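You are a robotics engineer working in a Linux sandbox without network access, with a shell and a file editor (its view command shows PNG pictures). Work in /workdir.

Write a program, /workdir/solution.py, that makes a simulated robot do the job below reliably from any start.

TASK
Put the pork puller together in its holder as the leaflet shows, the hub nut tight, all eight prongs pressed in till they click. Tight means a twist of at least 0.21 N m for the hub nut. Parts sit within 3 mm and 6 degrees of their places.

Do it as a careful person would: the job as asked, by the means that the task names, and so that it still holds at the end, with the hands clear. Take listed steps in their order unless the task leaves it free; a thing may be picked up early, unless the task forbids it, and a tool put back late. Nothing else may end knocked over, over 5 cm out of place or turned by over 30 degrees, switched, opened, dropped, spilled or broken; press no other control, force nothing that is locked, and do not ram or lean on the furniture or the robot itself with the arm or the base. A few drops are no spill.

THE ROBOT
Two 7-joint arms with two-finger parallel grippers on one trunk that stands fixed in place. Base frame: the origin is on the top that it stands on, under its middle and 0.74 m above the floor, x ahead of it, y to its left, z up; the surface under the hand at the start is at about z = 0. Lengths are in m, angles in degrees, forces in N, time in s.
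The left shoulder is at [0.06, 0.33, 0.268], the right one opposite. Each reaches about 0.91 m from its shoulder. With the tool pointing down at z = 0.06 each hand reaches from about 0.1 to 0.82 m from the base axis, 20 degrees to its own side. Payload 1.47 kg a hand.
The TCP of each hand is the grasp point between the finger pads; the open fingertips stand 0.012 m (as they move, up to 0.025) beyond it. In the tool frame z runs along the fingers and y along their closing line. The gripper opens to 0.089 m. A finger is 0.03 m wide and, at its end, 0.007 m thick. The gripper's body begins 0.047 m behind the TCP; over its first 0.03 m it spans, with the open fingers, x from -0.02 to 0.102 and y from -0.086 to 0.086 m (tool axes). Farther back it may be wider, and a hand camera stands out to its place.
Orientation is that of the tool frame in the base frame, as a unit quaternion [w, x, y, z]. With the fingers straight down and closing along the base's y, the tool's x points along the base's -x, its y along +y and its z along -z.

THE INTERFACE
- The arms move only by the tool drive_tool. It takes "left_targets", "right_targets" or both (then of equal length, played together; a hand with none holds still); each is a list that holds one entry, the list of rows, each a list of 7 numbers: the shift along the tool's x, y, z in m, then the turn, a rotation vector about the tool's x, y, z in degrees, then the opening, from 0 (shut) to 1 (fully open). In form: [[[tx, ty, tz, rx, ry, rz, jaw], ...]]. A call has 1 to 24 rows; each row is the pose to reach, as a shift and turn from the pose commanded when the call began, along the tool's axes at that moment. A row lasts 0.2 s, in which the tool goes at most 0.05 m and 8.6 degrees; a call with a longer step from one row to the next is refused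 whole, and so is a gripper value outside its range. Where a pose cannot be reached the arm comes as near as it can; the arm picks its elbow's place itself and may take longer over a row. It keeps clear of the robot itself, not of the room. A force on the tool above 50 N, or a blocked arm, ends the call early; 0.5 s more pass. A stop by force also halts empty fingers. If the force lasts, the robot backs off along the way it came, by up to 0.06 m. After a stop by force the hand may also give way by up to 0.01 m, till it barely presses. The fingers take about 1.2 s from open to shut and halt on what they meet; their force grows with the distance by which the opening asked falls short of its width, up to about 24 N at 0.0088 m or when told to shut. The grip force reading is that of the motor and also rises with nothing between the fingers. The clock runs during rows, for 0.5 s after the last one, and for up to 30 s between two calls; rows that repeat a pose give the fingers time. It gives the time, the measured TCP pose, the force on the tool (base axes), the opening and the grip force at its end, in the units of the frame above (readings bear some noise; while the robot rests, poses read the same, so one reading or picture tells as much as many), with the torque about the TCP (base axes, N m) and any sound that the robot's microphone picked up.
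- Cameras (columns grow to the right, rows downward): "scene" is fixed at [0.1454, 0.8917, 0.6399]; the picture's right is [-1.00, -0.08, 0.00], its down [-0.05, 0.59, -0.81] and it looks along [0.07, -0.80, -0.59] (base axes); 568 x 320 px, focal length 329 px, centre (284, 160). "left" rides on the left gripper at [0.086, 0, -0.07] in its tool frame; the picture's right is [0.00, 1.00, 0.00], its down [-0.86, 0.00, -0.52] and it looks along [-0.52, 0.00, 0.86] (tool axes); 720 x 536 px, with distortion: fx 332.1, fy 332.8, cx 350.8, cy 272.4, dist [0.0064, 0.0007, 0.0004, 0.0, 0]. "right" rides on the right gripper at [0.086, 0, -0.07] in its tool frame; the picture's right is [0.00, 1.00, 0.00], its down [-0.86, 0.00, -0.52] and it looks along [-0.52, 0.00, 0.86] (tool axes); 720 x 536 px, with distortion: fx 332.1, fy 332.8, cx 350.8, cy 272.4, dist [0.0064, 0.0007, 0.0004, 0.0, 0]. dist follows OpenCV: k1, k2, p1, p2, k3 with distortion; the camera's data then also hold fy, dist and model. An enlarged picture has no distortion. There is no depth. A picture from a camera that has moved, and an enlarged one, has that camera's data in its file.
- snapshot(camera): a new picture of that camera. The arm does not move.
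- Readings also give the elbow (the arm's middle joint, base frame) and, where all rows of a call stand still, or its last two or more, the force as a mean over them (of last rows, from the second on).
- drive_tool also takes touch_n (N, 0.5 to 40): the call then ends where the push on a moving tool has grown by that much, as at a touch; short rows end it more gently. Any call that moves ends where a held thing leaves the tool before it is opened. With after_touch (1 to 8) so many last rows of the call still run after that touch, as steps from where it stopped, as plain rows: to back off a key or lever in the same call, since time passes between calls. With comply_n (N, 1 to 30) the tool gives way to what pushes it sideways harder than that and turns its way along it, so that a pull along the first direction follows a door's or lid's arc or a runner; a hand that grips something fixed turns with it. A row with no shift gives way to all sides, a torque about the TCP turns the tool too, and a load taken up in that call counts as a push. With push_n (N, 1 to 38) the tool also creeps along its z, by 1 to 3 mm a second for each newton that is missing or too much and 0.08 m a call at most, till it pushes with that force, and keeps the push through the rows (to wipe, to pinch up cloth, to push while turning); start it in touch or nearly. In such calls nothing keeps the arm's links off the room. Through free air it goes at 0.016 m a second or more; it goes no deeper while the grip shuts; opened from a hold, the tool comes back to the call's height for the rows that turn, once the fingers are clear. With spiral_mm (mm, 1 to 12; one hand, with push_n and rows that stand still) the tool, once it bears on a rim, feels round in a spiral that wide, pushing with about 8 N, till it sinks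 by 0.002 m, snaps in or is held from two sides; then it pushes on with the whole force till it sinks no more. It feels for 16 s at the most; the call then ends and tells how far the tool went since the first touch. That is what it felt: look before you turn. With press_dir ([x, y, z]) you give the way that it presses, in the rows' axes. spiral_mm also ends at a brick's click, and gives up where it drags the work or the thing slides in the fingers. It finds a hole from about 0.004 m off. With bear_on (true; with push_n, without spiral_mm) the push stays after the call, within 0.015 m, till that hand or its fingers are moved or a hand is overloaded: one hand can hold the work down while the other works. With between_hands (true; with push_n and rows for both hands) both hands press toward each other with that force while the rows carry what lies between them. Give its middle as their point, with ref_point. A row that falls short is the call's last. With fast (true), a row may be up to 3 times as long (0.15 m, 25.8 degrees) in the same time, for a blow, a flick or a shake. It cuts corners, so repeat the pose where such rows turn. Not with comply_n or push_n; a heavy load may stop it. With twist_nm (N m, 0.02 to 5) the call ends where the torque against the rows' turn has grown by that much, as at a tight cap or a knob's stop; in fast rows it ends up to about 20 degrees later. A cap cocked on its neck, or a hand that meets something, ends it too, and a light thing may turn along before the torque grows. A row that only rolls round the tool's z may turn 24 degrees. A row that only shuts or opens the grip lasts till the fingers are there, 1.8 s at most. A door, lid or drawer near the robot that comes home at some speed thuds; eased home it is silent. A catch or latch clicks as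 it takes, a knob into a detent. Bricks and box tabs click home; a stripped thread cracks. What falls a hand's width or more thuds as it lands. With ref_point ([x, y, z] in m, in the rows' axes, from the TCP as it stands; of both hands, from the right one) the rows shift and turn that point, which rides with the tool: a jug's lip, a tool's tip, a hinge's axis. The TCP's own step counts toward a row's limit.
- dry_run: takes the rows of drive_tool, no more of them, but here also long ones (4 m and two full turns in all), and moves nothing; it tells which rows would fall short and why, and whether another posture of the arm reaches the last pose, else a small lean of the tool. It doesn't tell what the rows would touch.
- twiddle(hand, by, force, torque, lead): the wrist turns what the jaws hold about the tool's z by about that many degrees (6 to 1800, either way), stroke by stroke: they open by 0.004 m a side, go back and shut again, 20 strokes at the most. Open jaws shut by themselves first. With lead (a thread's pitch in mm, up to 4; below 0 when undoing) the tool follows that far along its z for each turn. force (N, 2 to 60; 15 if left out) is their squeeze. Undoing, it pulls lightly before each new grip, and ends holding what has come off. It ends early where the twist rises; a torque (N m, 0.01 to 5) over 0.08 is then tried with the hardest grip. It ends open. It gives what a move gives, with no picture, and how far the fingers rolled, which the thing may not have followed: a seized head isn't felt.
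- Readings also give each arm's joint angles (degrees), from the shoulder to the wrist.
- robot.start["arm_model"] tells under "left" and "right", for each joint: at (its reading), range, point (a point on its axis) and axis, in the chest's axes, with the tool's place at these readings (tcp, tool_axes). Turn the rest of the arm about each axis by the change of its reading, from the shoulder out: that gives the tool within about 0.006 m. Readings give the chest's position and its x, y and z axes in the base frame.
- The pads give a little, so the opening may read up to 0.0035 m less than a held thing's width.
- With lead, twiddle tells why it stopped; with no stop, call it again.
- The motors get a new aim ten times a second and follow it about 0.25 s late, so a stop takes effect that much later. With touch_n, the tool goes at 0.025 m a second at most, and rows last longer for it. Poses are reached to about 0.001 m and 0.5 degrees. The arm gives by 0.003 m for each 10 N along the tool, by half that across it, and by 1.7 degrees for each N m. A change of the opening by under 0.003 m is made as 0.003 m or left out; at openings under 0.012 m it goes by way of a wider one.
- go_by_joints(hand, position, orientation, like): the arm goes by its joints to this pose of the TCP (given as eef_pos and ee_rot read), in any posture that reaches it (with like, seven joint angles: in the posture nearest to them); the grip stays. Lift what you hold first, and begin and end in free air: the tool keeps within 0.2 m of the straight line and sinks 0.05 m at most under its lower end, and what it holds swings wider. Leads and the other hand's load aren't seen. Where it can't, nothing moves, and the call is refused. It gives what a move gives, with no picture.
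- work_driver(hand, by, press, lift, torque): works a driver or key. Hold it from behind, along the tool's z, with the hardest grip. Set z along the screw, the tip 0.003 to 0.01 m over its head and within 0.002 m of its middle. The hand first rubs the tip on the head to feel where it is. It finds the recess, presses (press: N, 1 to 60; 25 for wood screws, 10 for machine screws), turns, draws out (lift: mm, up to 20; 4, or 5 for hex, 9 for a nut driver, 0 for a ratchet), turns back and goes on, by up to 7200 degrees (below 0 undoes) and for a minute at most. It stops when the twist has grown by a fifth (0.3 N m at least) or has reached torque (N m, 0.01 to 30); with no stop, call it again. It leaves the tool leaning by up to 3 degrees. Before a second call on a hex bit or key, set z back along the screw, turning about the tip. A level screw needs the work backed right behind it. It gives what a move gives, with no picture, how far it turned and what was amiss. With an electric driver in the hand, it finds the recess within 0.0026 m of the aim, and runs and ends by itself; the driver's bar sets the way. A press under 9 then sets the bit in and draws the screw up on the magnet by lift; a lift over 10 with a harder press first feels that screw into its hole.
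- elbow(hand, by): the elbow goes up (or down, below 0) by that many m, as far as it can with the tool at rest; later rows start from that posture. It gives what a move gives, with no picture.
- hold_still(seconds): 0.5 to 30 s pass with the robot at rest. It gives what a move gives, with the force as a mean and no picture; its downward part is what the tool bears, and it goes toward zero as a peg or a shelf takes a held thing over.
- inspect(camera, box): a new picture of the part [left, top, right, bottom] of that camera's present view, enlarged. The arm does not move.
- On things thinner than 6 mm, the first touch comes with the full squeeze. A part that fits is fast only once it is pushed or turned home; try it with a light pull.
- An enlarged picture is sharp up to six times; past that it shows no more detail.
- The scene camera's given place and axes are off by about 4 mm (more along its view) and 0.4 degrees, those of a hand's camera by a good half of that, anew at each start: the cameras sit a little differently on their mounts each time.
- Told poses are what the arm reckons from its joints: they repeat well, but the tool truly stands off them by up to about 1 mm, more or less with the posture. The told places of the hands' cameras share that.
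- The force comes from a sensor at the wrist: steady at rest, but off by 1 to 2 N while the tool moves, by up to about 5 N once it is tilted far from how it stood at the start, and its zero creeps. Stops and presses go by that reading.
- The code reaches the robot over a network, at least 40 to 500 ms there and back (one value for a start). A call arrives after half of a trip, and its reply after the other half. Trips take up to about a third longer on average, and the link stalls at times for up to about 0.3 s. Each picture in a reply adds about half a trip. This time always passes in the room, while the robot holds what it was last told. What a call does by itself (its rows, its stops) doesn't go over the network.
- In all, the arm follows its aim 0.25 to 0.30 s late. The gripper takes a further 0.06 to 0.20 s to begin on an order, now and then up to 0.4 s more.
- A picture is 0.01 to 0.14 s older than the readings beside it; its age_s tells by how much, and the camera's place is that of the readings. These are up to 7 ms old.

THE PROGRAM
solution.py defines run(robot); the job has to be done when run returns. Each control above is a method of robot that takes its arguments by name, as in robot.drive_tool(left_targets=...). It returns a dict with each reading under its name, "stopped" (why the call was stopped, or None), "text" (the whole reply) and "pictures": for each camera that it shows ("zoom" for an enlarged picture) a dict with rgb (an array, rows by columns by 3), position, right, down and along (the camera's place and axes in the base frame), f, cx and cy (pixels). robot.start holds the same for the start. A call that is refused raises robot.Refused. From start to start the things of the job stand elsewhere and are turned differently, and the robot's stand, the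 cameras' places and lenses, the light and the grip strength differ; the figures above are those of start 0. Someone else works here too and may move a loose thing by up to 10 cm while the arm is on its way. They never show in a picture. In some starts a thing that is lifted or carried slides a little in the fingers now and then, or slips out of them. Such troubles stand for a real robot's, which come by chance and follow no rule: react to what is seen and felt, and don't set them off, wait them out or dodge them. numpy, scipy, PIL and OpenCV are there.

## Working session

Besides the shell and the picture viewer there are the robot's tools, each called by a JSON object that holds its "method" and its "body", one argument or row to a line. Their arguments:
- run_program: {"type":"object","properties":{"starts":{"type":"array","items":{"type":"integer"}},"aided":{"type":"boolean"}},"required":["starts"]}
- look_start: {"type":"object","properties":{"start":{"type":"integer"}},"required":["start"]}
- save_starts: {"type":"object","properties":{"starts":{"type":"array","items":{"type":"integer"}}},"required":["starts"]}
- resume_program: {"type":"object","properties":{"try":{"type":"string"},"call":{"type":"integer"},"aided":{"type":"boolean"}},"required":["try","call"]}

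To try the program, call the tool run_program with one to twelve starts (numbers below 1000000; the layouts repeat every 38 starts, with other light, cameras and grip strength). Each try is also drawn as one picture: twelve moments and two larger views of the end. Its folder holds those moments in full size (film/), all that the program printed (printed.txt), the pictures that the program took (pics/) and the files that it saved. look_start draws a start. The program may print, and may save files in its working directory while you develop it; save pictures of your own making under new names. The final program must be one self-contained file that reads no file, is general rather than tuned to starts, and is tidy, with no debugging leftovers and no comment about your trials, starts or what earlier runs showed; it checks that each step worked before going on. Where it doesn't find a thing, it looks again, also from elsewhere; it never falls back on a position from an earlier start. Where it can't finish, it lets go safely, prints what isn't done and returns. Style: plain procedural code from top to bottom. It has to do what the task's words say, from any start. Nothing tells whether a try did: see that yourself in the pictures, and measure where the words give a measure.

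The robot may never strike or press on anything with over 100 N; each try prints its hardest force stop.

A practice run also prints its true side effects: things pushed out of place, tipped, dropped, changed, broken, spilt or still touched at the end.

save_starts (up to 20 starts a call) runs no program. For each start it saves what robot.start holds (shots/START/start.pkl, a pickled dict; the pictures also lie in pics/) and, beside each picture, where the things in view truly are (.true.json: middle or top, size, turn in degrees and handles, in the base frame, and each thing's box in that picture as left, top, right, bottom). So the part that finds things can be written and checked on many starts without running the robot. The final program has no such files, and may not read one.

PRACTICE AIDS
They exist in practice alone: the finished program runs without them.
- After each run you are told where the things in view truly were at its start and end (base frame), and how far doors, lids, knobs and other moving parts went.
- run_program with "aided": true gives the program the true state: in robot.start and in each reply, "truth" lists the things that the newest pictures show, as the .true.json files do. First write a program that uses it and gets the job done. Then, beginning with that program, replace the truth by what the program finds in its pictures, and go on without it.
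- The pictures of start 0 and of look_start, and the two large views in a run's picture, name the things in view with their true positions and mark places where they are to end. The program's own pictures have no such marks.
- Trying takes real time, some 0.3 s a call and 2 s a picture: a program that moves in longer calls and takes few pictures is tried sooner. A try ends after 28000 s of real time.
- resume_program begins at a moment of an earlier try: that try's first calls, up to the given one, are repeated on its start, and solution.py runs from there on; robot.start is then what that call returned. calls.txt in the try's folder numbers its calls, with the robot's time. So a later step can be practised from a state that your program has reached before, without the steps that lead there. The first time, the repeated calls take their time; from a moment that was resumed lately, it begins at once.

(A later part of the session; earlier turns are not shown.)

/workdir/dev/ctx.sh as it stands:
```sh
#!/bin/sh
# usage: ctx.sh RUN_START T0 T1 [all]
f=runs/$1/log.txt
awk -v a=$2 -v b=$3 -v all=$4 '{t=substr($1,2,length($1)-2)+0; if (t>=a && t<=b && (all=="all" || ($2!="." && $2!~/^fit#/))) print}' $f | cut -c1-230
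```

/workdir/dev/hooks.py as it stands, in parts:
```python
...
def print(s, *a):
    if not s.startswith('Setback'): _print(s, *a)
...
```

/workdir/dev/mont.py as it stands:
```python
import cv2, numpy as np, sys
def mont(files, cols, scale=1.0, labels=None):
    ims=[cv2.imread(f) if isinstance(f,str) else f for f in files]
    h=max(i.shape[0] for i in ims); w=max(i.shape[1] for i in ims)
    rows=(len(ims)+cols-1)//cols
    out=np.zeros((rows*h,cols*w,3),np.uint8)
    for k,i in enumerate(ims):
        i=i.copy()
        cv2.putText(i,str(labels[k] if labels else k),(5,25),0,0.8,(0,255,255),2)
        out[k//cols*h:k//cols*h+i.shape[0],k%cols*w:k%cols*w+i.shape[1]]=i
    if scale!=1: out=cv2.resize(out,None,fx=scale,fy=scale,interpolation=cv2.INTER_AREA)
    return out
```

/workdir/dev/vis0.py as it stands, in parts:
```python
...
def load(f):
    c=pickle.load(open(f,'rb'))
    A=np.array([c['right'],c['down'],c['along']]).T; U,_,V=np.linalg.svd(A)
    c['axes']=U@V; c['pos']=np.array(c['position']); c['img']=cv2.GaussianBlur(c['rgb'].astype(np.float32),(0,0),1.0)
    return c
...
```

{"method": "run_program", "body": {
  "starts": [1007,1010,1017,1019,1024,1030,1033,1036,1043,1047,1051,1054],
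  "aided": true
}}

```text
start 1007: the program ran to its end; ended at 428 s after 156 calls; force stops 0; side effects: none; picture: runs/046_start1007/film.png
truly, at the start (base frame, m): drive shaft middle [0.301, 0.002, 0.092], turned -116.0 degrees; splash guard middle [0.261, 0.398, 0.011], turned -93.0 degrees; spacer sleeve middle [0.514, 0.543, 0.018], turned -68.0 degrees; prong disc middle [0.027, 0.55, 0.012], turned -132.0 degrees; hub nut middle [0.391, 0.215, 0.009], turned -14.0 degrees; long prong middle [0.3, -0.07, 0.054], turned -116.0 degrees; long prong middle [0.279, -0.113, 0.054], turned -116.0 degrees; long prong middle [0.258, -0.156, 0.054], turned -116.0 degrees; long prong middle [0.238, -0.2, 0.054], turned -116.0 degrees; short prong middle [0.246, -0.044, 0.043], turned -116.0 degrees; short prong middle [0.225, -0.087, 0.043], turned -116.0 degrees; short prong middle [0.204, -0.13, 0.043], turned -116.0 degrees; short prong middle [0.184, -0.174, 0.043], turned -116.0 degrees; drying rack middle [0.257, -0.091, 0.022], turned -116.0 degrees; leaflet middle [0.555, 0.164, 0.133], turned -97.0 degrees
truly, at the end (base frame, m): drive shaft middle [0.22, 0.2, 0.094], turned -90.0 degrees; splash guard middle [0.261, 0.398, 0.011], turned -93.0 degrees; spacer sleeve middle [0.514, 0.543, 0.018], turned -68.0 degrees; prong disc middle [0.027, 0.55, 0.012], turned -132.0 degrees; hub nut middle [0.399, 0.224, 0.009], turned -3.0 degrees; long prong middle [0.3, -0.07, 0.054], turned -116.0 degrees; long prong middle [0.279, -0.113, 0.054], turned -116.0 degrees; long prong middle [0.258, -0.156, 0.054], turned -116.0 degrees; long prong middle [0.238, -0.2, 0.054], turned -116.0 degrees; short prong middle [0.246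, -0.044, 0.043], turned -116.0 degrees; short prong middle [0.225, -0.087, 0.043], turned -116.0 degrees; short prong middle [0.204, -0.13, 0.043], turned -116.0 degrees; short prong middle [0.184, -0.174, 0.043], turned -116.0 degrees

start 1010: the program ran to its end; ended at 265 s after 137 calls; force stops 0; side effects: none; picture: runs/046_start1010/film.png
truly, at the start (base frame, m): drive shaft middle [0.194, 0.03, 0.092], turned -61.0 degrees; splash guard middle [0.24, 0.431, 0.011], turned 19.0 degrees; spacer sleeve middle [0.39, 0.537, 0.018], turned -2.0 degrees; hub nut middle [0.373, 0.296, 0.009], turned -44.0 degrees; long prong middle [0.252, -0.012, 0.054], turned -61.0 degrees; long prong middle [0.275, -0.054, 0.054], turned -61.0 degrees; long prong middle [0.299, -0.096, 0.054], turned -61.0 degrees; long prong middle [0.322, -0.138, 0.054], turned -61.0 degrees; short prong middle [0.199, -0.041, 0.043], turned -61.0 degrees; short prong middle [0.223, -0.083, 0.043], turned -61.0 degrees; short prong middle [0.246, -0.125, 0.043], turned -61.0 degrees; short prong middle [0.27, -0.167, 0.043], turned -61.0 degrees; leaflet middle [0.586, 0.184, 0.133], turned -102.0 degrees; drying rack middle [0.244, -0.059, 0.022], turned -61.0 degrees
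truly, at the end (base frame, m): drive shaft middle [0.27, 0.25, 0.094], turned -1.0 degrees; splash guard middle [0.24, 0.431, 0.011], turned 19.0 degrees; spacer sleeve middle [0.39, 0.537, 0.018], turned -2.0 degrees; hub nut middle [0.42, 0.398, 0.009], turned 45.0 degrees; long prong middle [0.252, -0.012, 0.054], turned -61.0 degrees; long prong middle [0.275, -0.054, 0.054], turned -61.0 degrees; long prong middle [0.299, -0.096, 0.054], turned -61.0 degrees; long prong middle [0.322, -0.138, 0.054], turned -61.0 degrees; short prong middle [0.199, -0.041, 0.043], turned -61.0 degrees; short prong middle [0.223, -0.083, 0.043], turned -61.0 degrees; short prong middle [0.246, -0.125, 0.043], turned -61.0 degrees; short prong middle [0.27, -0.167, 0.043], turned -61.0 degrees

start 1017: the program ran to its end; ended at 301 s after 146 calls; force stops 0; side effects: none; picture: runs/046_start1017/film.png
truly, at the start (base frame, m): drive shaft middle [0.405, -0.044, 0.092], turned -103.0 degrees; splash guard middle [0.465, 0.459, 0.011], turned 18.0 degrees; spacer sleeve middle [0.155, 0.271, 0.018], turned 90.0 degrees; prong disc middle [0.148, 0.575, 0.012], turned 165.0 degrees; hub nut middle [0.438, 0.249, 0.009], turned -86.0 degrees; long prong middle [0.42, -0.114, 0.054], turned -103.0 degrees; long prong middle [0.409, -0.16, 0.054], turned -103.0 degrees; long prong middle [0.398, -0.207, 0.054], turned -103.0 degrees; long prong middle [0.388, -0.254, 0.054], turned -103.0 degrees; short prong middle [0.361, -0.1, 0.043], turned -103.0 degrees; short prong middle [0.351, -0.147, 0.043], turned -103.0 degrees; short prong middle [0.34, -0.194, 0.043], turned -103.0 degrees; short prong middle [0.329, -0.241, 0.043], turned -103.0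 degrees; drying rack middle [0.382, -0.144, 0.022], turned -103.0 degrees; leaflet middle [0.616, 0.086, 0.133], turned -95.0 degrees
truly, at the end (base frame, m): drive shaft middle [0.27, 0.15, 0.094], turned 89.0 degrees; splash guard middle [0.465, 0.459, 0.011], turned 18.0 degrees; spacer sleeve middle [0.298, 0.401, 0.018], turned 91.0 degrees; prong disc middle [0.148, 0.575, 0.012], turned 165.0 degrees; hub nut middle [0.438, 0.249, 0.009], turned -86.0 degrees; long prong middle [0.42, -0.114, 0.054], turned -103.0 degrees; long prong middle [0.409, -0.16, 0.054], turned -103.0 degrees; long prong middle [0.398, -0.207, 0.054], turned -103.0 degrees; long prong middle [0.388, -0.254, 0.054], turned -103.0 degrees; short prong middle [0.361, -0.1, 0.043], turned -103.0 degrees; short prong middle [0.351, -0.147, 0.043], turned -103.0 degrees; short prong middle [0.34, -0.194, 0.043], turned -103.0 degrees; short prong middle [0.329, -0.241, 0.043], turned -103.0 degrees

start 1019: the program ran to its end; ended at 265 s after 120 calls; force stops 0; side effects: none; picture: runs/046_start1019/film.png
truly, at the start (base frame, m): drive shaft middle [0.207, 0.122, 0.092], turned -99.0 degrees; splash guard middle [0.392, 0.381, 0.011], turned -7.0 degrees; spacer sleeve middle [0.359, 0.626, 0.018], turned -80.0 degrees; prong disc middle [0.131, 0.674, 0.012], turned 113.0 degrees; hub nut middle [0.383, 0.551, 0.009], turned 26.0 degrees; long prong middle [0.226, 0.053, 0.054], turned -99.0 degrees; long prong middle [0.218, 0.006, 0.054], turned -99.0 degrees; long prong middle [0.211, -0.041, 0.054], turned -99.0 degrees; long prong middle [0.203, -0.089, 0.054], turned -99.0 degrees; short prong middle [0.167, 0.063, 0.043], turned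 -99.0 degrees; short prong middle [0.159, 0.016, 0.043], turned -99.0 degrees; short prong middle [0.152, -0.032, 0.043], turned -99.0 degrees; short prong middle [0.144, -0.079, 0.043], turned -99.0 degrees; drying rack middle [0.191, 0.021, 0.022], turned -99.0 degrees; leaflet middle [0.616, 0.313, 0.133], turned -94.0 degrees
truly, at the end (base frame, m): drive shaft middle [0.27, 0.25, 0.094], turned -90.0 degrees; splash guard middle [0.392, 0.381, 0.011], turned -7.0 degrees; spacer sleeve middle [0.359, 0.626, 0.018], turned -80.0 degrees; prong disc middle [0.131, 0.674, 0.012], turned 113.0 degrees; hub nut middle [0.383, 0.551, 0.009], turned 26.0 degrees; long prong middle [0.226, 0.053, 0.054], turned -99.0 degrees; long prong middle [0.218, 0.006, 0.054], turned -99.0 degrees; long prong middle [0.211, -0.041, 0.054], turned -99.0 degrees; long prong middle [0.203, -0.089, 0.054], turned -99.0 degrees; short prong middle [0.167, 0.063, 0.043], turned -99.0 degrees; short prong middle [0.159, 0.016, 0.043], turned -99.0 degrees; short prong middle [0.152, -0.032, 0.043], turned -99.0 degrees; short prong middle [0.144, -0.079, 0.043], turned -99.0 degrees

start 1024: the program ran to its end; ended at 1367 s after 304 calls; force stops 0; side effects: none; picture: runs/046_start1024/film.png
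truly, at the start (base frame, m): drive shaft middle [0.171, -0.427, 0.092], turned -78.0 degrees; splash guard middle [0.16, -0.065, 0.011], turned 174.0 degrees; spacer sleeve middle [0.354, -0.063, 0.018], turned 138.0 degrees; prong disc middle [0.357, 0.177, 0.012], turned -118.0 degrees; hub nut middle [0.442, -0.044, 0.009], turned 96.0 degrees; long prong middle [0.214, -0.484, 0.054], turned -78.0 degrees; long prong middle [0.224, -0.531, 0.054], turned -78.0 degrees; long prong middle [0.234, -0.578, 0.054], turned -78.0 degrees; long prong middle [0.245, -0.625, 0.054], turned -78.0 degrees; short prong middle [0.155, -0.497, 0.043], turned -78.0 degrees; short prong middle [0.165, -0.544, 0.043], turned -78.0 degrees; short prong middle [0.176, -0.591, 0.043], turned -78.0 degrees; short prong middle [0.186, -0.638, 0.043], turned -78.0 degrees; leaflet middle [0.585, -0.254, 0.133], turned -89.0 degrees; drying rack middle [0.193, -0.527, 0.022], turned -78.0 degrees
truly, at the end (base frame, m): drive shaft middle [0.414, 0.406, -0.02], turned -57.0 degrees; splash guard middle [0.16, -0.065, 0.011], turned 174.0 degrees; spacer sleeve middle [0.354, -0.063, 0.018], turned 138.0 degrees; prong disc middle [0.357, 0.177, 0.012], turned -118.0 degrees; hub nut middle [0.442, -0.044, 0.009], turned 96.0 degrees; long prong middle [0.214, -0.484, 0.054], turned -78.0 degrees; long prong middle [0.224, -0.531, 0.054], turned -78.0 degrees; long prong middle [0.234, -0.578, 0.054], turned -78.0 degrees; long prong middle [0.245, -0.625, 0.054], turned -78.0 degrees; short prong middle [0.155, -0.497, 0.043], turned -78.0 degrees; short prong middle [0.165, -0.544, 0.043], turned -78.0 degrees; short prong middle [0.176, -0.591, 0.043], turned -78.0 degrees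; short prong middle [0.186, -0.638, 0.043], turned -78.0 degrees; peg board middle [0.325, 0.775, 0.015], turned -90.0 degrees; drying rack middle [0.193, -0.527, 0.022], turned -78.0 degrees

start 1030: the program ran to its end; ended at 267 s after 129 calls; force stops 0; side effects: none; picture: runs/046_start1030/film.png
truly, at the start (base frame, m): drive shaft middle [0.2, -0.414, 0.092], turned -100.0 degrees; splash guard middle [0.181, -0.071, 0.011], turned 22.0 degrees; spacer sleeve middle [0.252, 0.149, 0.018], turned -76.0 degrees; prong disc middle [0.393, 0.155, 0.012], turned -33.0 degrees; hub nut middle [0.426, -0.162, 0.009], turned -122.0 degrees; long prong middle [0.218, -0.483, 0.054], turned -100.0 degrees; long prong middle [0.21, -0.53, 0.054], turned -100.0 degrees; long prong middle [0.202, -0.577, 0.054], turned -100.0 degrees; long prong middle [0.194, -0.625, 0.054], turned -100.0 degrees; short prong middle [0.159, -0.473, 0.043], turned -100.0 degrees; short prong middle [0.151, -0.52, 0.043], turned -100.0 degrees; short prong middle [0.143, -0.567, 0.043], turned -100.0 degrees; short prong middle [0.134, -0.614, 0.043], turned -100.0 degrees; leaflet middle [0.606, -0.237, 0.133], turned -97.0 degrees; drying rack middle [0.182, -0.515, 0.022], turned -100.0 degrees
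truly, at the end (base frame, m): drive shaft middle [0.27, -0.25, 0.094], turned -1.0 degrees; splash guard middle [0.181, -0.071, 0.011], turned 22.0 degrees; spacer sleeve middle [0.252, 0.149, 0.018], turned -76.0 degrees; prong disc middle [0.393, 0.155, 0.012], turned -33.0 degrees; hub nut middle [0.426, -0.162, 0.009], turned -122.0 degrees; long prong middle [0.218, -0.483, 0.054], turned -100.0 degrees; long prong middle [0.21, -0.53, 0.054], turned -100.0 degrees; long prong middle [0.202, -0.577, 0.054], turned -100.0 degrees; long prong middle [0.194, -0.625, 0.054], turned -100.0 degrees; short prong middle [0.159, -0.473, 0.043], turned -100.0 degrees; short prong middle [0.151, -0.52, 0.043], turned -100.0 degrees; short prong middle [0.143, -0.567, 0.043], turned -100.0 degrees; short prong middle [0.134, -0.614, 0.043], turned -100.0 degrees; peg board middle [0.325, 0.775, 0.015], turned -90.0 degrees; drying rack middle [0.182, -0.515, 0.022], turned -100.0 degrees

start 1033: the program ran to its end; ended at 579 s after 265 calls; force stops 0; side effects: none; picture: runs/046_start1033/film.png
truly, at the start (base frame, m): drive shaft middle [0.296, -0.12, 0.092], turned -80.0 degrees; splash guard middle [0.058, 0.163, 0.011], turned -25.0 degrees; spacer sleeve middle [0.318, 0.263, 0.018], turned -55.0 degrees; prong disc middle [0.28, 0.433, 0.012], turned 13.0 degrees; hub nut middle [0.343, 0.143, 0.009], turned 80.0 degrees; long prong middle [0.337, -0.178, 0.054], turned -80.0 degrees; long prong middle [0.346, -0.225, 0.054], turned -80.0 degrees; long prong middle [0.354, -0.273, 0.054], turned -80.0 degrees; long prong middle [0.363, -0.32, 0.054], turned -80.0 degrees; short prong middle [0.278, -0.189, 0.043], turned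 -80.0 degrees; short prong middle [0.287, -0.236, 0.043], turned -80.0 degrees; short prong middle [0.295, -0.283, 0.043], turned -80.0 degrees; short prong middle [0.304, -0.33, 0.043], turned -80.0 degrees; leaflet middle [0.575, 0.04, 0.133], turned -91.0 degrees; drying rack middle [0.314, -0.22, 0.022], turned -80.0 degrees
truly, at the end (base frame, m): drive shaft middle [0.056, -0.248, 0.01], turned -109.0 degrees; splash guard middle [0.058, 0.163, 0.011], turned -25.0 degrees; spacer sleeve middle [0.318, 0.263, 0.018], turned -55.0 degrees; prong disc middle [0.28, 0.433, 0.012], turned 13.0 degrees; hub nut middle [0.343, 0.143, 0.009], turned 80.0 degrees; long prong middle [0.337, -0.178, 0.054], turned -80.0 degrees; long prong middle [0.346, -0.225, 0.054], turned -80.0 degrees; long prong middle [0.354, -0.273, 0.054], turned -80.0 degrees; long prong middle [0.363, -0.32, 0.054], turned -80.0 degrees; short prong middle [0.282, -0.192, 0.045], turned -79.0 degrees; short prong middle [0.287, -0.236, 0.043], turned -80.0 degrees; short prong middle [0.295, -0.283, 0.043], turned -80.0 degrees; short prong middle [0.304, -0.331, 0.043], turned -80.0 degrees

start 1036: the program ran to its end; ended at 288 s after 127 calls; force stops 0; side effects: none; picture: runs/046_start1036/film.png
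truly, at the start (base frame, m): drive shaft middle [0.242, -0.203, 0.092], turned -94.0 degrees; splash guard middle [0.214, 0.153, 0.011], turned -94.0 degrees; spacer sleeve middle [0.345, 0.165, 0.018], turned -41.0 degrees; prong disc middle [0.221, 0.373, 0.012], turned -110.0 degrees; hub nut middle [0.543, 0.35, 0.009], turned 146.0 degrees; long prong middle [0.267, -0.27, 0.054], turned -94.0 degrees; long prong middle [0.264, -0.318, 0.054], turned -94.0 degrees; long prong middle [0.26, -0.366, 0.054], turned -94.0 degrees; long prong middle [0.256, -0.414, 0.054], turned -94.0 degrees; short prong middle [0.207, -0.265, 0.043], turned -94.0 degrees; short prong middle [0.204, -0.313, 0.043], turned -94.0 degrees; short prong middle [0.2, -0.361, 0.043], turned -94.0 degrees; short prong middle [0.196, -0.409, 0.043], turned -94.0 degrees; leaflet middle [0.537, -0.174, 0.133], turned -105.0 degrees
truly, at the end (base frame, m): drive shaft middle [0.27, -0.05, 0.094], turned -90.0 degrees; splash guard middle [0.214, 0.153, 0.011], turned -94.0 degrees; spacer sleeve middle [0.345, 0.165, 0.018], turned -41.0 degrees; prong disc middle [0.221, 0.373, 0.012], turned -110.0 degrees; hub nut middle [0.543, 0.35, 0.009], turned 146.0 degrees; long prong middle [0.267, -0.27, 0.054], turned -94.0 degrees; long prong middle [0.264, -0.318, 0.054], turned -94.0 degrees; long prong middle [0.26, -0.366, 0.054], turned -94.0 degrees; long prong middle [0.256, -0.414, 0.054], turned -94.0 degrees; short prong middle [0.207, -0.265, 0.043], turned -94.0 degrees; short prong middle [0.204, -0.313, 0.043], turned -94.0 degrees; short prong middle [0.2, -0.361, 0.043], turned -94.0 degrees; short prong middle [0.196, -0.409, 0.043], turned -94.0 degrees

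start 1043: the program ran to its end; ended at 239 s after 121 calls; force stops 0; side effects: none; picture: runs/046_start1043/film.png
truly, at the start (base frame, m): drive shaft middle [0.153, 0.012, 0.092], turned -68.0 degrees; splash guard middle [0.223, 0.304, 0.011], turned -72.0 degrees; spacer sleeve middle [0.324, 0.028, 0.018], turned -45.0 degrees; prong disc middle [0.237, 0.514, 0.012], turned 142.0 degrees; hub nut middle [0.452, 0.325, 0.009], turned -8.0 degrees; long prong middle [0.223, -0.081, 0.054], turned -68.0 degrees; long prong middle [0.241, -0.126, 0.054], turned -68.0 degrees; long prong middle [0.259, -0.171, 0.054], turned -68.0 degrees; leaflet middle [0.565, 0.044, 0.133], turned -71.0 degrees; drying rack middle [0.191, -0.083, 0.022], turned -68.0 degrees
truly, at the end (base frame, m): drive shaft middle [0.27, 0.15, 0.094], turned 0.0 degrees; splash guard middle [0.223, 0.304, 0.011], turned -72.0 degrees; spacer sleeve middle [0.324, 0.028, 0.018], turned -45.0 degrees; prong disc middle [0.237, 0.514, 0.012], turned 142.0 degrees; hub nut middle [0.452, 0.325, 0.009], turned -8.0 degrees; long prong middle [0.205, -0.037, 0.054], turned -68.0 degrees; long prong middle [0.223, -0.081, 0.054], turned -68.0 degrees; long prong middle [0.241, -0.126, 0.054], turned -68.0 degrees; long prong middle [0.259, -0.17, 0.054], turned -68.0 degrees; short prong middle [0.149, -0.059, 0.043], turned -68.0 degrees; short prong middle [0.167, -0.104, 0.043], turned -68.0 degrees; short prong middle [0.185, -0.148, 0.043], turned -68.0 degrees; short prong middle [0.203, -0.193, 0.043], turned -68.0 degrees

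start 1047: the program ran to its end; ended at 263 s after 122 calls; force stops 0; side effects: none; picture: runs/046_start1047/film.png
truly, at the start (base frame, m): drive shaft middle [0.208, 0.09, 0.092], turned -109.0 degrees; splash guard middle [0.305, 0.453, 0.011], turned 7.0 degrees; prong disc middle [0.291, 0.684, 0.012], turned -93.0 degrees; hub nut middle [0.432, 0.615, 0.009], turned 82.0 degrees; long prong middle [0.216, 0.019, 0.054], turned -109.0 degrees; long prong middle [0.201, -0.027, 0.054], turned -109.0 degrees; long prong middle [0.185, -0.072, 0.054], turned -109.0 degrees; long prong middle [0.17, -0.118, 0.054], turned -109.0 degrees; short prong middle [0.159, 0.038, 0.043], turned -109.0 degrees; short prong middle [0.144, -0.008, 0.043], turned -109.0 degrees; short prong middle [0.128, -0.053, 0.043], turned -109.0 degrees; short prong middle [0.113, -0.099, 0.043], turned -109.0 degrees; leaflet middle [0.597, 0.227, 0.133], turned -80.0 degrees; drying rack middle [0.175, -0.007, 0.022], turned -109.0 degrees
truly, at the end (base frame, m): drive shaft middle [0.27, 0.25, 0.094], turned -1.0 degrees; splash guard middle [0.305, 0.453, 0.011], turned 7.0 degrees; spacer sleeve middle [0.099, 0.427, 0.018], turned -145.0 degrees; prong disc middle [0.291, 0.684, 0.012], turned -93.0 degrees; hub nut middle [0.432, 0.615, 0.009], turned 82.0 degrees; long prong middle [0.216, 0.019, 0.054], turned -109.0 degrees; long prong middle [0.2, -0.027, 0.054], turned -109.0 degrees; long prong middle [0.185, -0.072, 0.054], turned -109.0 degrees; long prong middle [0.17, -0.118, 0.054], turned -109.0 degrees; short prong middle [0.159, 0.038, 0.043], turned -109.0 degrees; short prong middle [0.144, -0.008, 0.043], turned -109.0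 degrees; short prong middle [0.128, -0.053, 0.043], turned -109.0 degrees; short prong middle [0.113, -0.099, 0.043], turned -109.0 degrees

start 1051: the program ran to its end; ended at 416 s after 178 calls; force stops 0; side effects: none; picture: runs/046_start1051/film.png
truly, at the start (base frame, m): drive shaft middle [0.183, 0.0, 0.092], turned -91.0 degrees; splash guard middle [0.303, 0.355, 0.011], turned -108.0 degrees; spacer sleeve middle [0.493, 0.413, 0.018], turned 35.0 degrees; hub nut middle [0.456, 0.518, 0.009], turned 20.0 degrees; long prong middle [0.211, -0.065, 0.054], turned -91.0 degrees; long prong middle [0.21, -0.113, 0.054], turned -91.0 degrees; long prong middle [0.209, -0.161, 0.054], turned -91.0 degrees; long prong middle [0.208, -0.209, 0.054], turned -91.0 degrees; short prong middle [0.151, -0.064, 0.043], turned -91.0 degrees; short prong middle [0.15, -0.112, 0.043], turned -91.0 degrees; short prong middle [0.149, -0.16, 0.043], turned -91.0 degrees; short prong middle [0.148, -0.208, 0.043], turned -91.0 degrees; leaflet middle [0.564, 0.151, 0.133], turned -90.0 degrees; drying rack middle [0.181, -0.102, 0.022], turned -91.0 degrees
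truly, at the end (base frame, m): drive shaft middle [0.27, 0.15, 0.094], turned 90.0 degrees; splash guard middle [0.303, 0.355, 0.011], turned -108.0 degrees; spacer sleeve middle [0.493, 0.413, 0.018], turned 35.0 degrees; prong disc middle [0.172, 0.591, 0.012], turned 143.0 degrees; hub nut middle [0.456, 0.518, 0.009], turned 20.0 degrees; long prong middle [0.211, -0.065, 0.054], turned -91.0 degrees; long prong middle [0.21, -0.113, 0.054], turned -91.0 degrees; long prong middle [0.209, -0.161, 0.054], turned -91.0 degrees; long prong middle [0.208, -0.209, 0.054], turned -91.0 degrees; short prong middle [0.151, -0.064, 0.043], turned -91.0 degrees; short prong middle [0.15, -0.112, 0.043], turned -91.0 degrees; short prong middle [0.149, -0.16, 0.043], turned -91.0 degrees; short prong middle [0.148, -0.208, 0.043], turned -91.0 degrees

start 1054: the program ran to its end; ended at 262 s after 122 calls; force stops 0; side effects: none; picture: runs/046_start1054/film.png
truly, at the start (base frame, m): drive shaft middle [0.353, -0.35, 0.092], turned -92.0 degrees; splash guard middle [0.226, -0.005, 0.011], turned 119.0 degrees; spacer sleeve middle [0.411, 0.068, 0.018], turned 130.0 degrees; prong disc middle [0.265, 0.228, 0.012], turned 109.0 degrees; hub nut middle [0.333, -0.266, 0.009], turned 177.0 degrees; long prong middle [0.38, -0.416, 0.054], turned -92.0 degrees; long prong middle [0.378, -0.464, 0.054], turned -92.0 degrees; long prong middle [0.376, -0.512, 0.054], turned -92.0 degrees; long prong middle [0.374, -0.56, 0.054], turned -92.0 degrees; short prong middle [0.32, -0.413, 0.043], turned -92.0 degrees; short prong middle [0.318, -0.461, 0.043], turned -92.0 degrees; short prong middle [0.316, -0.509, 0.043], turned -92.0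 degrees; short prong middle [0.314, -0.557, 0.043], turned -92.0 degrees; leaflet middle [0.535, -0.205, 0.133], turned -86.0 degrees; drying rack middle [0.349, -0.452, 0.022], turned -92.0 degrees
truly, at the end (base frame, m): drive shaft middle [0.22, -0.2, 0.094], turned 0.0 degrees; splash guard middle [0.226, -0.005, 0.011], turned 119.0 degrees; spacer sleeve middle [0.411, 0.068, 0.018], turned 130.0 degrees; prong disc middle [0.265, 0.228, 0.012], turned 109.0 degrees; hub nut middle [0.333, -0.266, 0.009], turned 177.0 degrees; long prong middle [0.38, -0.416, 0.054], turned -92.0 degrees; long prong middle [0.378, -0.464, 0.054], turned -92.0 degrees; long prong middle [0.376, -0.512, 0.054], turned -92.0 degrees; long prong middle [0.374, -0.56, 0.054], turned -92.0 degrees; short prong middle [0.32, -0.413, 0.043], turned -92.0 degrees; short prong middle [0.318, -0.461, 0.043], turned -92.0 degrees; short prong middle [0.316, -0.509, 0.043], turned -92.0 degrees; short prong middle [0.314, -0.557, 0.043], turned -92.0 degrees; drying rack middle [0.349, -0.452, 0.022], turned -92.0 degrees; peg board middle [0.275, 0.825, 0.015], turned -90.0 degrees
```

```bash
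cd /workdir; for s in 1007 1010 1017 1019 1024 1030 1033 1036 1043 1047 1051 1054; do echo "--- $s"; grep "DROP\|SETBACK\|nudge\|\] aside\|CRASH\|\] end\|thud\|\] plan\|TIME" runs/046_start$s/log.txt | cut -c1-170 | uniq -f1 -c; done
```

```text
--- 1007
      1 [148] plan shaft seat cost 1.0 left w12 o36 lean -0 at 96 tilt 0 no 1 of 350
      1 [173] DROP shaft at row 1 of 6 (256.2 140.9 203.1 y6.3 t179.3)
      1 [175] SETBACK the shaft slipped out of the fingers
      1 [273] plan shaft seat cost 50.0 right w12 o36 lean 60 at 55 tilt 35 no 0 of 14
      1 [320] SETBACK the shaft slipped out of the fingers
      1 [428] end real 943s cpu 200s
--- 1010
      1 [93] plan nut aside cost 10.3 left w28 o48 lean -0 at 4 tilt 0 no 0 of 230
      1 [114] aside nut to (420.0 400.0 0.0 y90.0 t0.0) axis [0. 0. 1.] lift 0.0
      1 [122] plan shaft seat cost 0.8 left w12 o36 lean -0 at 96 tilt 0 no 0 of 313
      1 [144] DROP shaft at row 4 of 8 (273.8 223.5 203.2 y-7.9 t179.7)
      1 [145] SETBACK the shaft slipped out of the fingers
      1 [197] plan shaft seat cost 0.6 left w12 o36 lean -0 at 96 tilt 0 no 0 of 1222
      1 [265] end real 747s cpu 109s
--- 1017
      1 [98] plan sleeve aside cost 12.3 left w24 o44 lean 30 at 22 tilt 30 no 0 of 17
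      1 [120] aside sleeve to (300.0 400.0 0.0 y0.0 t0.0) axis [0. 0. 1.] lift 0.0
      1 [130] plan shaft seat cost 1.7 left w12 o36 lean -0 at 96 tilt 0 no 0 of 387
      1 [152] DROP shaft at row 0 of 7 (351.9 43.6 203.2 y-82.5 t179.4)
      1 [153] SETBACK the shaft slipped out of the fingers
      1 [206] plan shaft seat cost 51.9 left w12 o19 lean 74 at 103 tilt 25 no 0 of 20
      1 [301] end real 793s cpu 124s
--- 1019
      1 [106] plan shaft seat cost 0.6 left w12 o36 lean -0 at 96 tilt 0 no 2 of 285
      1 [133] DROP shaft at row 4 of 14 (248.4 183.7 203.3 y-19.3 t179.8)
      1 [134] SETBACK the shaft slipped out of the fingers
      1 [188] plan shaft seat cost 0.5 left w12 o36 lean -0 at 96 tilt 0 no 0 of 1088
      1 [265] end real 748s cpu 115s
--- 1024
      1 [123] plan shaft seat cost 3.8 right w12 o36 lean 10 at 99 tilt 10 no 0 of 71
      1 [147] DROP shaft at row 6 of 11 (270.0 -293.9 205.5 y16.1 t170.3)
      1 [149] SETBACK the shaft slipped out of the fingers
      1 [240] plan shaft seat cost 40.8 left w12 o36 lean -74 at 75 tilt 28 no 4 of 128
      1 [270] aside shaft to (354.7 357.8 16.1 y-50.9 t94.2) axis [ 0.84  0.54 -0.07] lift 0.0
      1 [285] SETBACK the shaft cannot be put in as it is held
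      1 [288] plan shaft seat cost 29.2 left w12 o36 lean -74 at 75 tilt 20 no 0 of 154
      1 [292] SETBACK the shaft is not where it was
      1 [1330] SETBACK the shaft is nowhere to be seen
      1 [1362] TIME LIMIT
      1 [1366] end real 2850s cpu 1081s
--- 1030
      1 [108] plan shaft seat cost 3.7 right w12 o36 lean 10 at 99 tilt 10 no 0 of 76
      1 [130] DROP shaft at row 3 of 14 (250.2 -359.6 207.3 y-27.0 t170.5)
      1 [132] SETBACK the shaft slipped out of the fingers
      1 [186] plan shaft seat cost 37.2 right w12 o19 lean 60 at 69 tilt 37 no 0 of 39
      1 [267] end real 772s cpu 121s
--- 1033
      1 [124] plan shaft seat cost 1.2 right w12 o36 lean -0 at 96 tilt 0 no 0 of 353
      1 [150] DROP shaft at row 3 of 11 (261.3 -52.2 204.5 y38.8 t179.7)
      1 [151] SETBACK the shaft slipped out of the fingers
      1 [364] nudge shaft cost 5.8 right from (177.5 -274.2 30.7 y75.0 t135.0) by [-90.33  29.42   0.  ]
      1 [426] SETBACK the shaft is not where it was
      2 [484] SETBACK no way to reach the shaft
      1 [570] TIME LIMIT
      1 [579] end real 1513s cpu 396s
--- 1036
      1 [116] plan shaft seat cost 0.9 right w12 o36 lean -0 at 96 tilt 0 no 0 of 237
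      1 [143]    ! heard: thud
      1 [143] DROP shaft at row 2 of 13 (262.1 -147.8 203.9 y17.0 t179.8)
      1 [145] SETBACK the shaft slipped out of the fingers
      1 [201] plan shaft seat cost 1.0 right w12 o36 lean -0 at 96 tilt 0 no 0 of 1234
      1 [288] end real 785s cpu 118s
--- 1043
      1 [94] plan shaft seat cost 0.9 left w12 o36 lean -0 at 96 tilt 0 no 0 of 289
      1 [120] DROP shaft at row 0 of 12 (192.5 41.8 204.6 y-58.8 t179.7)
      1 [121] SETBACK the shaft slipped out of the fingers
      1 [171] plan shaft seat cost 0.9 left w12 o36 lean -0 at 96 tilt 5 no 0 of 1292
      1 [239] end real 751s cpu 113s
--- 1047
      1 [102] plan shaft seat cost 0.7 left w12 o36 lean -0 at 96 tilt 0 no 2 of 302
      1 [131]    ! heard: thud
      1 [131] DROP shaft at row 6 of 15 (260.4 185.4 203.5 y-13.0 t179.5)
      1 [132] SETBACK the shaft slipped out of the fingers
      1 [186] plan shaft seat cost 0.6 left w12 o36 lean 0 at 96 tilt 0 no 0 of 1144
      1 [263] end real 687s cpu 111s
--- 1051
      1 [94] plan shaft seat cost 1.0 left w12 o36 lean -0 at 96 tilt 0 no 0 of 328
      1 [121] DROP shaft at row 5 of 13 (249.4 89.2 203.4 y-34.9 t179.7)
      1 [122] SETBACK the shaft slipped out of the fingers
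      1 [211] plan shaft seat cost 30.2 right w12 o36 lean 60 at 69 tilt 34 no 0 of 227
      1 [314] aside shaft to (470.2 -299.4 16.2 y174.5 t94.2) axis [-0.64  0.76 -0.07] lift 0.0
      1 [323] SETBACK the shaft does not go in
      1 [337] plan shaft seat cost 27.2 left w12 o36 lean 74 at 82 tilt 20 no 0 of 238
      1 [416] end real 840s cpu 127s
--- 1054
      1 [102] plan shaft seat cost 0.6 right w12 o36 lean -0 at 96 tilt 0 no 0 of 191
      1 [122] DROP shaft at row 7 of 13 (258.7 -220.3 202.4 y23.9 t179.8)
      1 [123] SETBACK the shaft slipped out of the fingers
      1 [209] plan shaft seat cost 30.7 left w12 o36 lean 60 at 69 tilt 34 no 0 of 74
      1 [262] end real 766s cpu 119s
```

```bash
cd /workdir; sh dev/ctx.sh 046_start1024 236 295 | cut -c1-200 | grep -v "fit#" | head -50; cat dev/lib.py | head -60; ls shots/0 shots/0/pics; python3 - <<'E'
import json
d=json.load(open('shots/36/pics/000_scene.true.json')) if __import__('os').path.exists('shots/36/pics/000_scene.true.json') else None
print(d if d is None else str(d)[:1500])
E
```

```text
[240] plan shaft seat cost 40.8 left w12 o36 lean -74 at 75 tilt 28 no 4 of 128
[244] travel left to [ 0.37 -0.26  0.1 ] top 0.359 slack 5.0
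[265]    truth gripped shaft: mine-true [-0.96 -0.84 -1.37] yaw -54.7/-80.0 tilt 102.1/102
[270]    slide [-0.02  0.51 -0.02] [-0.14  0.15 -0.  ] q0.73
[270] aside shaft to (354.7 357.8 16.1 y-50.9 t94.2) axis [ 0.84  0.54 -0.07] lift 0.0
[270] travel left to [0.42 0.4  0.06] top 0.105 slack 3.6
[285] SETBACK the shaft cannot be put in as it is held
[288] === shaft state03 call 128
[288] plan shaft seat cost 29.2 left w12 o36 lean -74 at 75 tilt 20 no 0 of 154
[288] travel left to [0.44 0.41 0.1 ] top 0.127 slack 5.0
[292] SETBACK the shaft is not where it was
import sys,glob,pickle,json,time; sys.path.insert(0,'/workdir/dev')
from mont import mont
for f in ('a_head','b_shapes','c_fit','d_find'): exec(open(f'/workdir/src/{f}.py').read())
np.set_printoptions(precision=2,suppress=True,linewidth=170)
K={'left':np.r_[np.array([-1.6752,-0.6678,-1.3551])/1e3,[-0.2842,-0.146,0.0722]],'right':np.r_[np.array([-0.1986,-2.7372,0.0194])/1e3,[-0.1459,-0.141,-0.0315]]}
def L(run,i):
    c=pickle.load(open(glob.glob(f'/workdir/runs/{run}*/v{i:03d}.pkl')[0],'rb'))
    A=np.array([c['right'],c['down'],c['along']]).T; U,_,V=np.linalg.svd(A); k=K[c['hand']]
    v=SimpleNamespace(rgb=c['rgb'],pose=chain((np.array(c['position']),U@V),(k[:3],turn(k[3:]))),focal=np.array([c['f']]*2),centre=np.array([c['cx'],c['cy']])-0.5,bulge=0,screens=[],tcp=(c['tcp'],c['R']))
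    return prepare(v)
def overlay(v,bodies,gain=1):
    im=np.clip(v.rgb[...,::-1].astype(float)*gain,0,255).astype(np.uint8).copy()
    for shape,pose in bodies:
        P,n=visible_edges(v,shape,pose,[b for b in bodies if b[0] is not shape])
        if not len(P): continue
        px=project(v,P); o,c=edge_offsets(v,px,n,2)
        for (a,b),oo,cc in zip(px,o,c): cv2.circle(im,(int(a*16),int(b*16)),16,(0,255,0) if cc>0.4 and abs(oo)<1.2 else (255,0,255),-1,cv2.LINE_AA,4)
    return im
def fitdims(views,make,g0,gs,poses,ps,reaches=(14,10,7,5,4,3,2,2)):
    "make(g)->shape; poses per group of views"
    g0=np.array(g0,float); ng=len(g0); units=np.array([MM]*3+[1]*3)
    spread=np.r_[gs,np.tile(np.array(ps)*units,len(poses))]; x=np.zeros(len(spread))
    def place(x,i): return shifted(poses[i],x[ng+6*i:ng+6*i+6],(poses[i][0],np.eye(3)))
    for reach in reaches:
        H=np.eye(len(x)); b=-x/np.maximum(spread,1e-12); rows=[];offs=[];cl=[]
        for i,grp in enumerate(views):
            for v in grp:
                P,n=visible_edges(v,make(g0+x[:ng]),place(x,i)); px=project(v,P); o,c=edge_offsets(v,px,n,reach)
                J=[]
                from scipy.spatial import cKDTree
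                for k in range(len(x)):
                    y=x.copy(); y[k]+=spread[k]*1e-3
                    if k<ng:
                        eye=to_local(place(x,i),v.pose[0]); sp=min(4*MM,max(MM,7*length(place(x,i)[0]-v.pose[0])/v.focal[0]))
                        E=to_base(place(y,i),shape_edges(make(g0+y[:ng]),eye,sp)[:,:3]); d,j=cKDTree(E).query(P); Q=np.where((d<2e-5)[:,None],E[j],P)
                    else: Q=to_base(place(y,i),to_local(place(x,i),P))
                    J.append(((project(v,Q)-px)*n).sum(1)*1e3)
                rows.append(np.array(J).T);offs.append(o);cl.append(c)
        J=np.vstack(rows);o=np.hstack(offs);c=np.hstack(cl);st=np.zeros(len(x))
        for _ in range(8):
            w=0.2*c/(1+((o-J@st)/(0.3*reach))**2); st=np.linalg.solve((J.T*w)@J+H,(J.T*w)@o+b)
        x=x+st*spread
    print('dims',g0+x[:ng],'q',np.mean(c*(abs(o-J@st)<1.2)))
    out=[place(x,i) for i in range(len(poses))]
    for p in out: print('  pose',p[0]*1e3,round(yaw_of(p),2),round(tilt_of(p),2))
    return g0+x[:ng],out
def snap(png):
    c=json.load(open(png[:-4]+'.json')); rgb=cv2.imread(png)[...,::-1].copy()
    A=np.array([c['right'],c['down'],c['along']]).T; U,_,V=np.linalg.svd(A)
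    pose=(np.array(c['position']),U@V)
    v=SimpleNamespace(rgb=rgb,pose=pose,focal=np.array([c['f'],c.get('fy',c['f'])]),centre=np.array([c['cx'],c['cy']])-0.5,bulge=c.get('dist',[0])[0],screens=[],name=png)
    v.hand='left' if 'left' in png else 'right'
    v.tcp=chain(pose,inverse((np.array([0.0853,0,-0.0699]),np.array([[0,1,0],[-0.856,0,-0.517],[-0.517,0,0.856]]).T)))
    return prepare(v)
def truth(start):
    T={}
    for cam in ('scene','left','right'):
        for t in json.load(open(f'/workdir/shots/{start%38}/pics/000_{cam}.true.json'))['things']: T.setdefault(t['name'],t)
    return T
def survey(d):
shots/0:
pics
start.pkl

shots/0/pics:
000_left.json
000_left.png
000_left.true.json
000_right.json
000_right.png
000_right.true.json
000_scene.json
000_scene.png
000_scene.true.json
{'time_s': 0.0, 'things': [{'name': 'drive shaft', 'centre': [0.171, -0.427, 0.092], 'size': [0.024, 0.024, 0.156], 'yaw': -78.0, 'tilt': 0, 'foot_top_z': [0.014, 0.17], 'box': [280, 206, 289, 218]}, {'name': 'splash guard', 'centre': [0.16, -0.065, 0.011], 'size': [0.156, 0.156, 0.022], 'yaw': 174.0, 'tilt': 0, 'foot_top_z': [0.0, 0.022], 'box': [275, 137, 286, 160]}, {'name': 'spacer sleeve', 'centre': [0.354, -0.063, 0.018], 'size': [0.024, 0.024, 0.036], 'yaw': 138.0, 'tilt': 0, 'foot_top_z': [0.0, 0.036], 'box': [314, 132, 322, 144]}, {'name': 'prong disc', 'centre': [0.357, 0.177, 0.012], 'size': [0.136, 0.136, 0.024], 'yaw': -118.0, 'tilt': 0, 'foot_top_z': [0.0, 0.024], 'box': [288, 98, 321, 117]}, {'name': 'hub nut', 'centre': [0.442, -0.044, 0.009], 'size': [0.028, 0.028, 0.018], 'yaw': 96.0, 'tilt': 0, 'foot_top_z': [0.0, 0.018], 'box': [336, 131, 344, 139]}, {'name': 'long prong', 'centre': [0.214, -0.484, 0.054], 'size': [0.012, 0.012, 0.078], 'yaw': -78.0, 'tilt': 0, 'foot_top_z':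 [0.015, 0.093], 'box': [303, 216, 309, 236]}, {'name': 'long prong', 'centre': [0.224, -0.531, 0.054], 'size': [0.012, 0.012, 0.078], 'yaw': -78.0, 'tilt': 0, 'foot_top_z': [0.015, 0.093], 'box': [311, 230, 317, 251]}, {'name': 'long prong', 'centre': [0.234, -0.578, 0.054], 'size': [0.012, 0.012, 0.078], 'yaw': -78.0, 'tilt': 0, 'foot_top_z': [0.015, 0.093], 'box': [320, 245, 327, 267]}, {'name': 'long prong', 'centre': [0.245, -0.625, 0.054], 'size': [0.012, 0.012, 0.078], 'yaw': -78
```

View /workdir/runs/046_start1024/film.png

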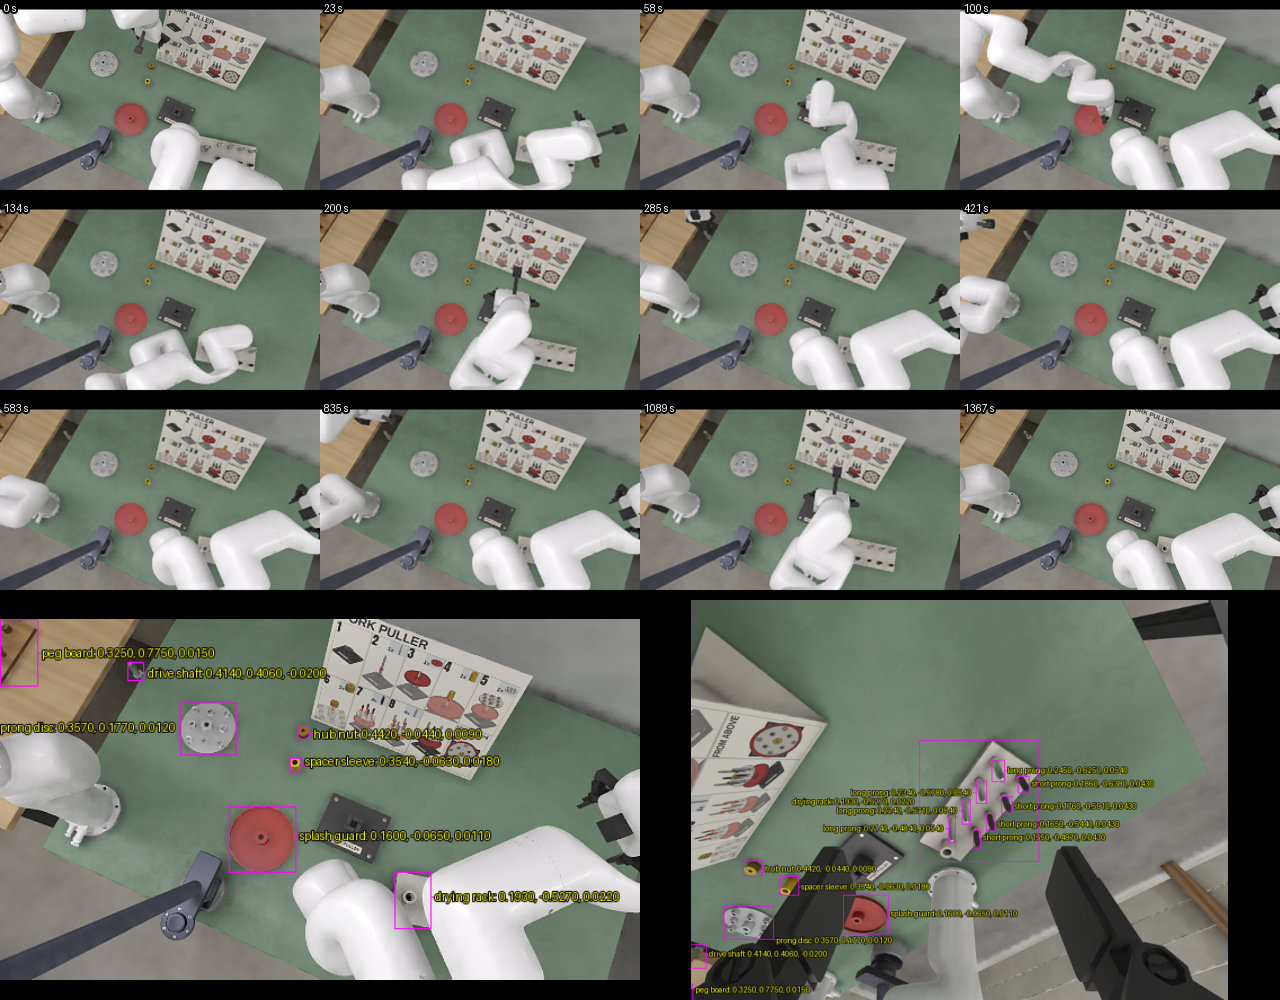

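```bash
cd /workdir; grep -v "fit#\|      \. \|lead \|stray \|travel" runs/046_start1033/log.txt | cut -c1-230 | sed -n 8,60p; ls runs/046_start1033/state*
```

```text
[69] calibrate right [ 1.16 -1.95 -4.71] [-0.04 -0.16  0.03] (219.8 0.1 0.0 y-0.2 t0.0) rms 1.84
[109] calibrate left [-0.73 -3.27 -1.78] [-0.07 -0.11 -0.03] (218.8 -0.3 0.0 y-0.2 t0.0) rms 0.61
[109] === shaft state01 call 60
[124] plan shaft seat cost 1.2 right w12 o36 lean -0 at 96 tilt 0 no 0 of 353
[142]    truth gripped shaft: mine-true [-0.98 -0.14 -0.  ] yaw -80.0/-80.0 tilt 0.0/0
[146]    slide [ 0.01  0.25 -1.51] [-0.28 -0.5   0.  ] q0.54
[150] DROP shaft at row 3 of 11 (261.3 -52.2 204.5 y38.8 t179.7)
[151] SETBACK the shaft slipped out of the fingers
[156] === shaft state02 call 82
[168] search01 shaft round [279.34 -88.36   0.  ] views [20, 21, 22] truth [(array([  77., -254.,   11.]), 94, -104.0)]
[206] search02 shaft round [ 360. -110.    0.] views [23, 24, 25] truth [(array([  77., -254.,   11.]), 94, -104.0)]
[245] search03 shaft round [219.83   0.11  10.  ] views [26, 27, 28] truth [(array([  77., -254.,   11.]), 94, -104.0)]
[283] search04 shaft round [168.01 -90.34  20.08] views [29, 30, 31] truth [(array([  77., -254.,   11.]), 94, -104.0)]
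[324] search05 shaft round [ 140. -110.    0.] views [32, 33, 34] truth [(array([  77., -254.,   11.]), 94, -104.0)]
[364] search06 shaft round [   0.78 -229.76   16.32] views [35, 36, 37] truth [(array([  77., -254.,   11.]), 94, -104.0)]
[364]    truth found shaft: mine-true [-1.64  0.49  0.97] yaw -103.9/-104.0 tilt 94.2/94
[364] no plan of 2
[364] no plan of 6
[364] nudge shaft cost 5.8 right from (177.5 -274.2 30.7 y75.0 t135.0) by [-90.33  29.42   0.  ]
[426] SETBACK the shaft is not where it was
[428] === shaft state03 call 150
[443] search07 shaft round [ -53.45 -211.42    0.  ] views [38, 39, 40] truth [(array([  56., -248.,   10.]), 94, -109.0)]
[484] search08 shaft round [ -16.23 -214.39   16.46] views [41, 42, 43] truth [(array([  56., -248.,   10.]), 94, -109.0)]
[484]    truth found shaft: mine-true [-1.88 -0.51  0.58] yaw -109.2/-109.0 tilt 94.2/94
[484] no plan of 0
[484] no plan of 6
[484] SETBACK no way to reach the shaft
[540] === shaft state04 call 212
[540] no plan of 0
[540] no plan of 6
[540] SETBACK no way to reach the shaft
[570] TIME LIMIT
[579] end real 1513s cpu 396s
runs/046_start1033/state01.pkl
runs/046_start1033/state02.pkl
runs/046_start1033/state03.pkl
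runs/046_start1033/state04.pkl
```

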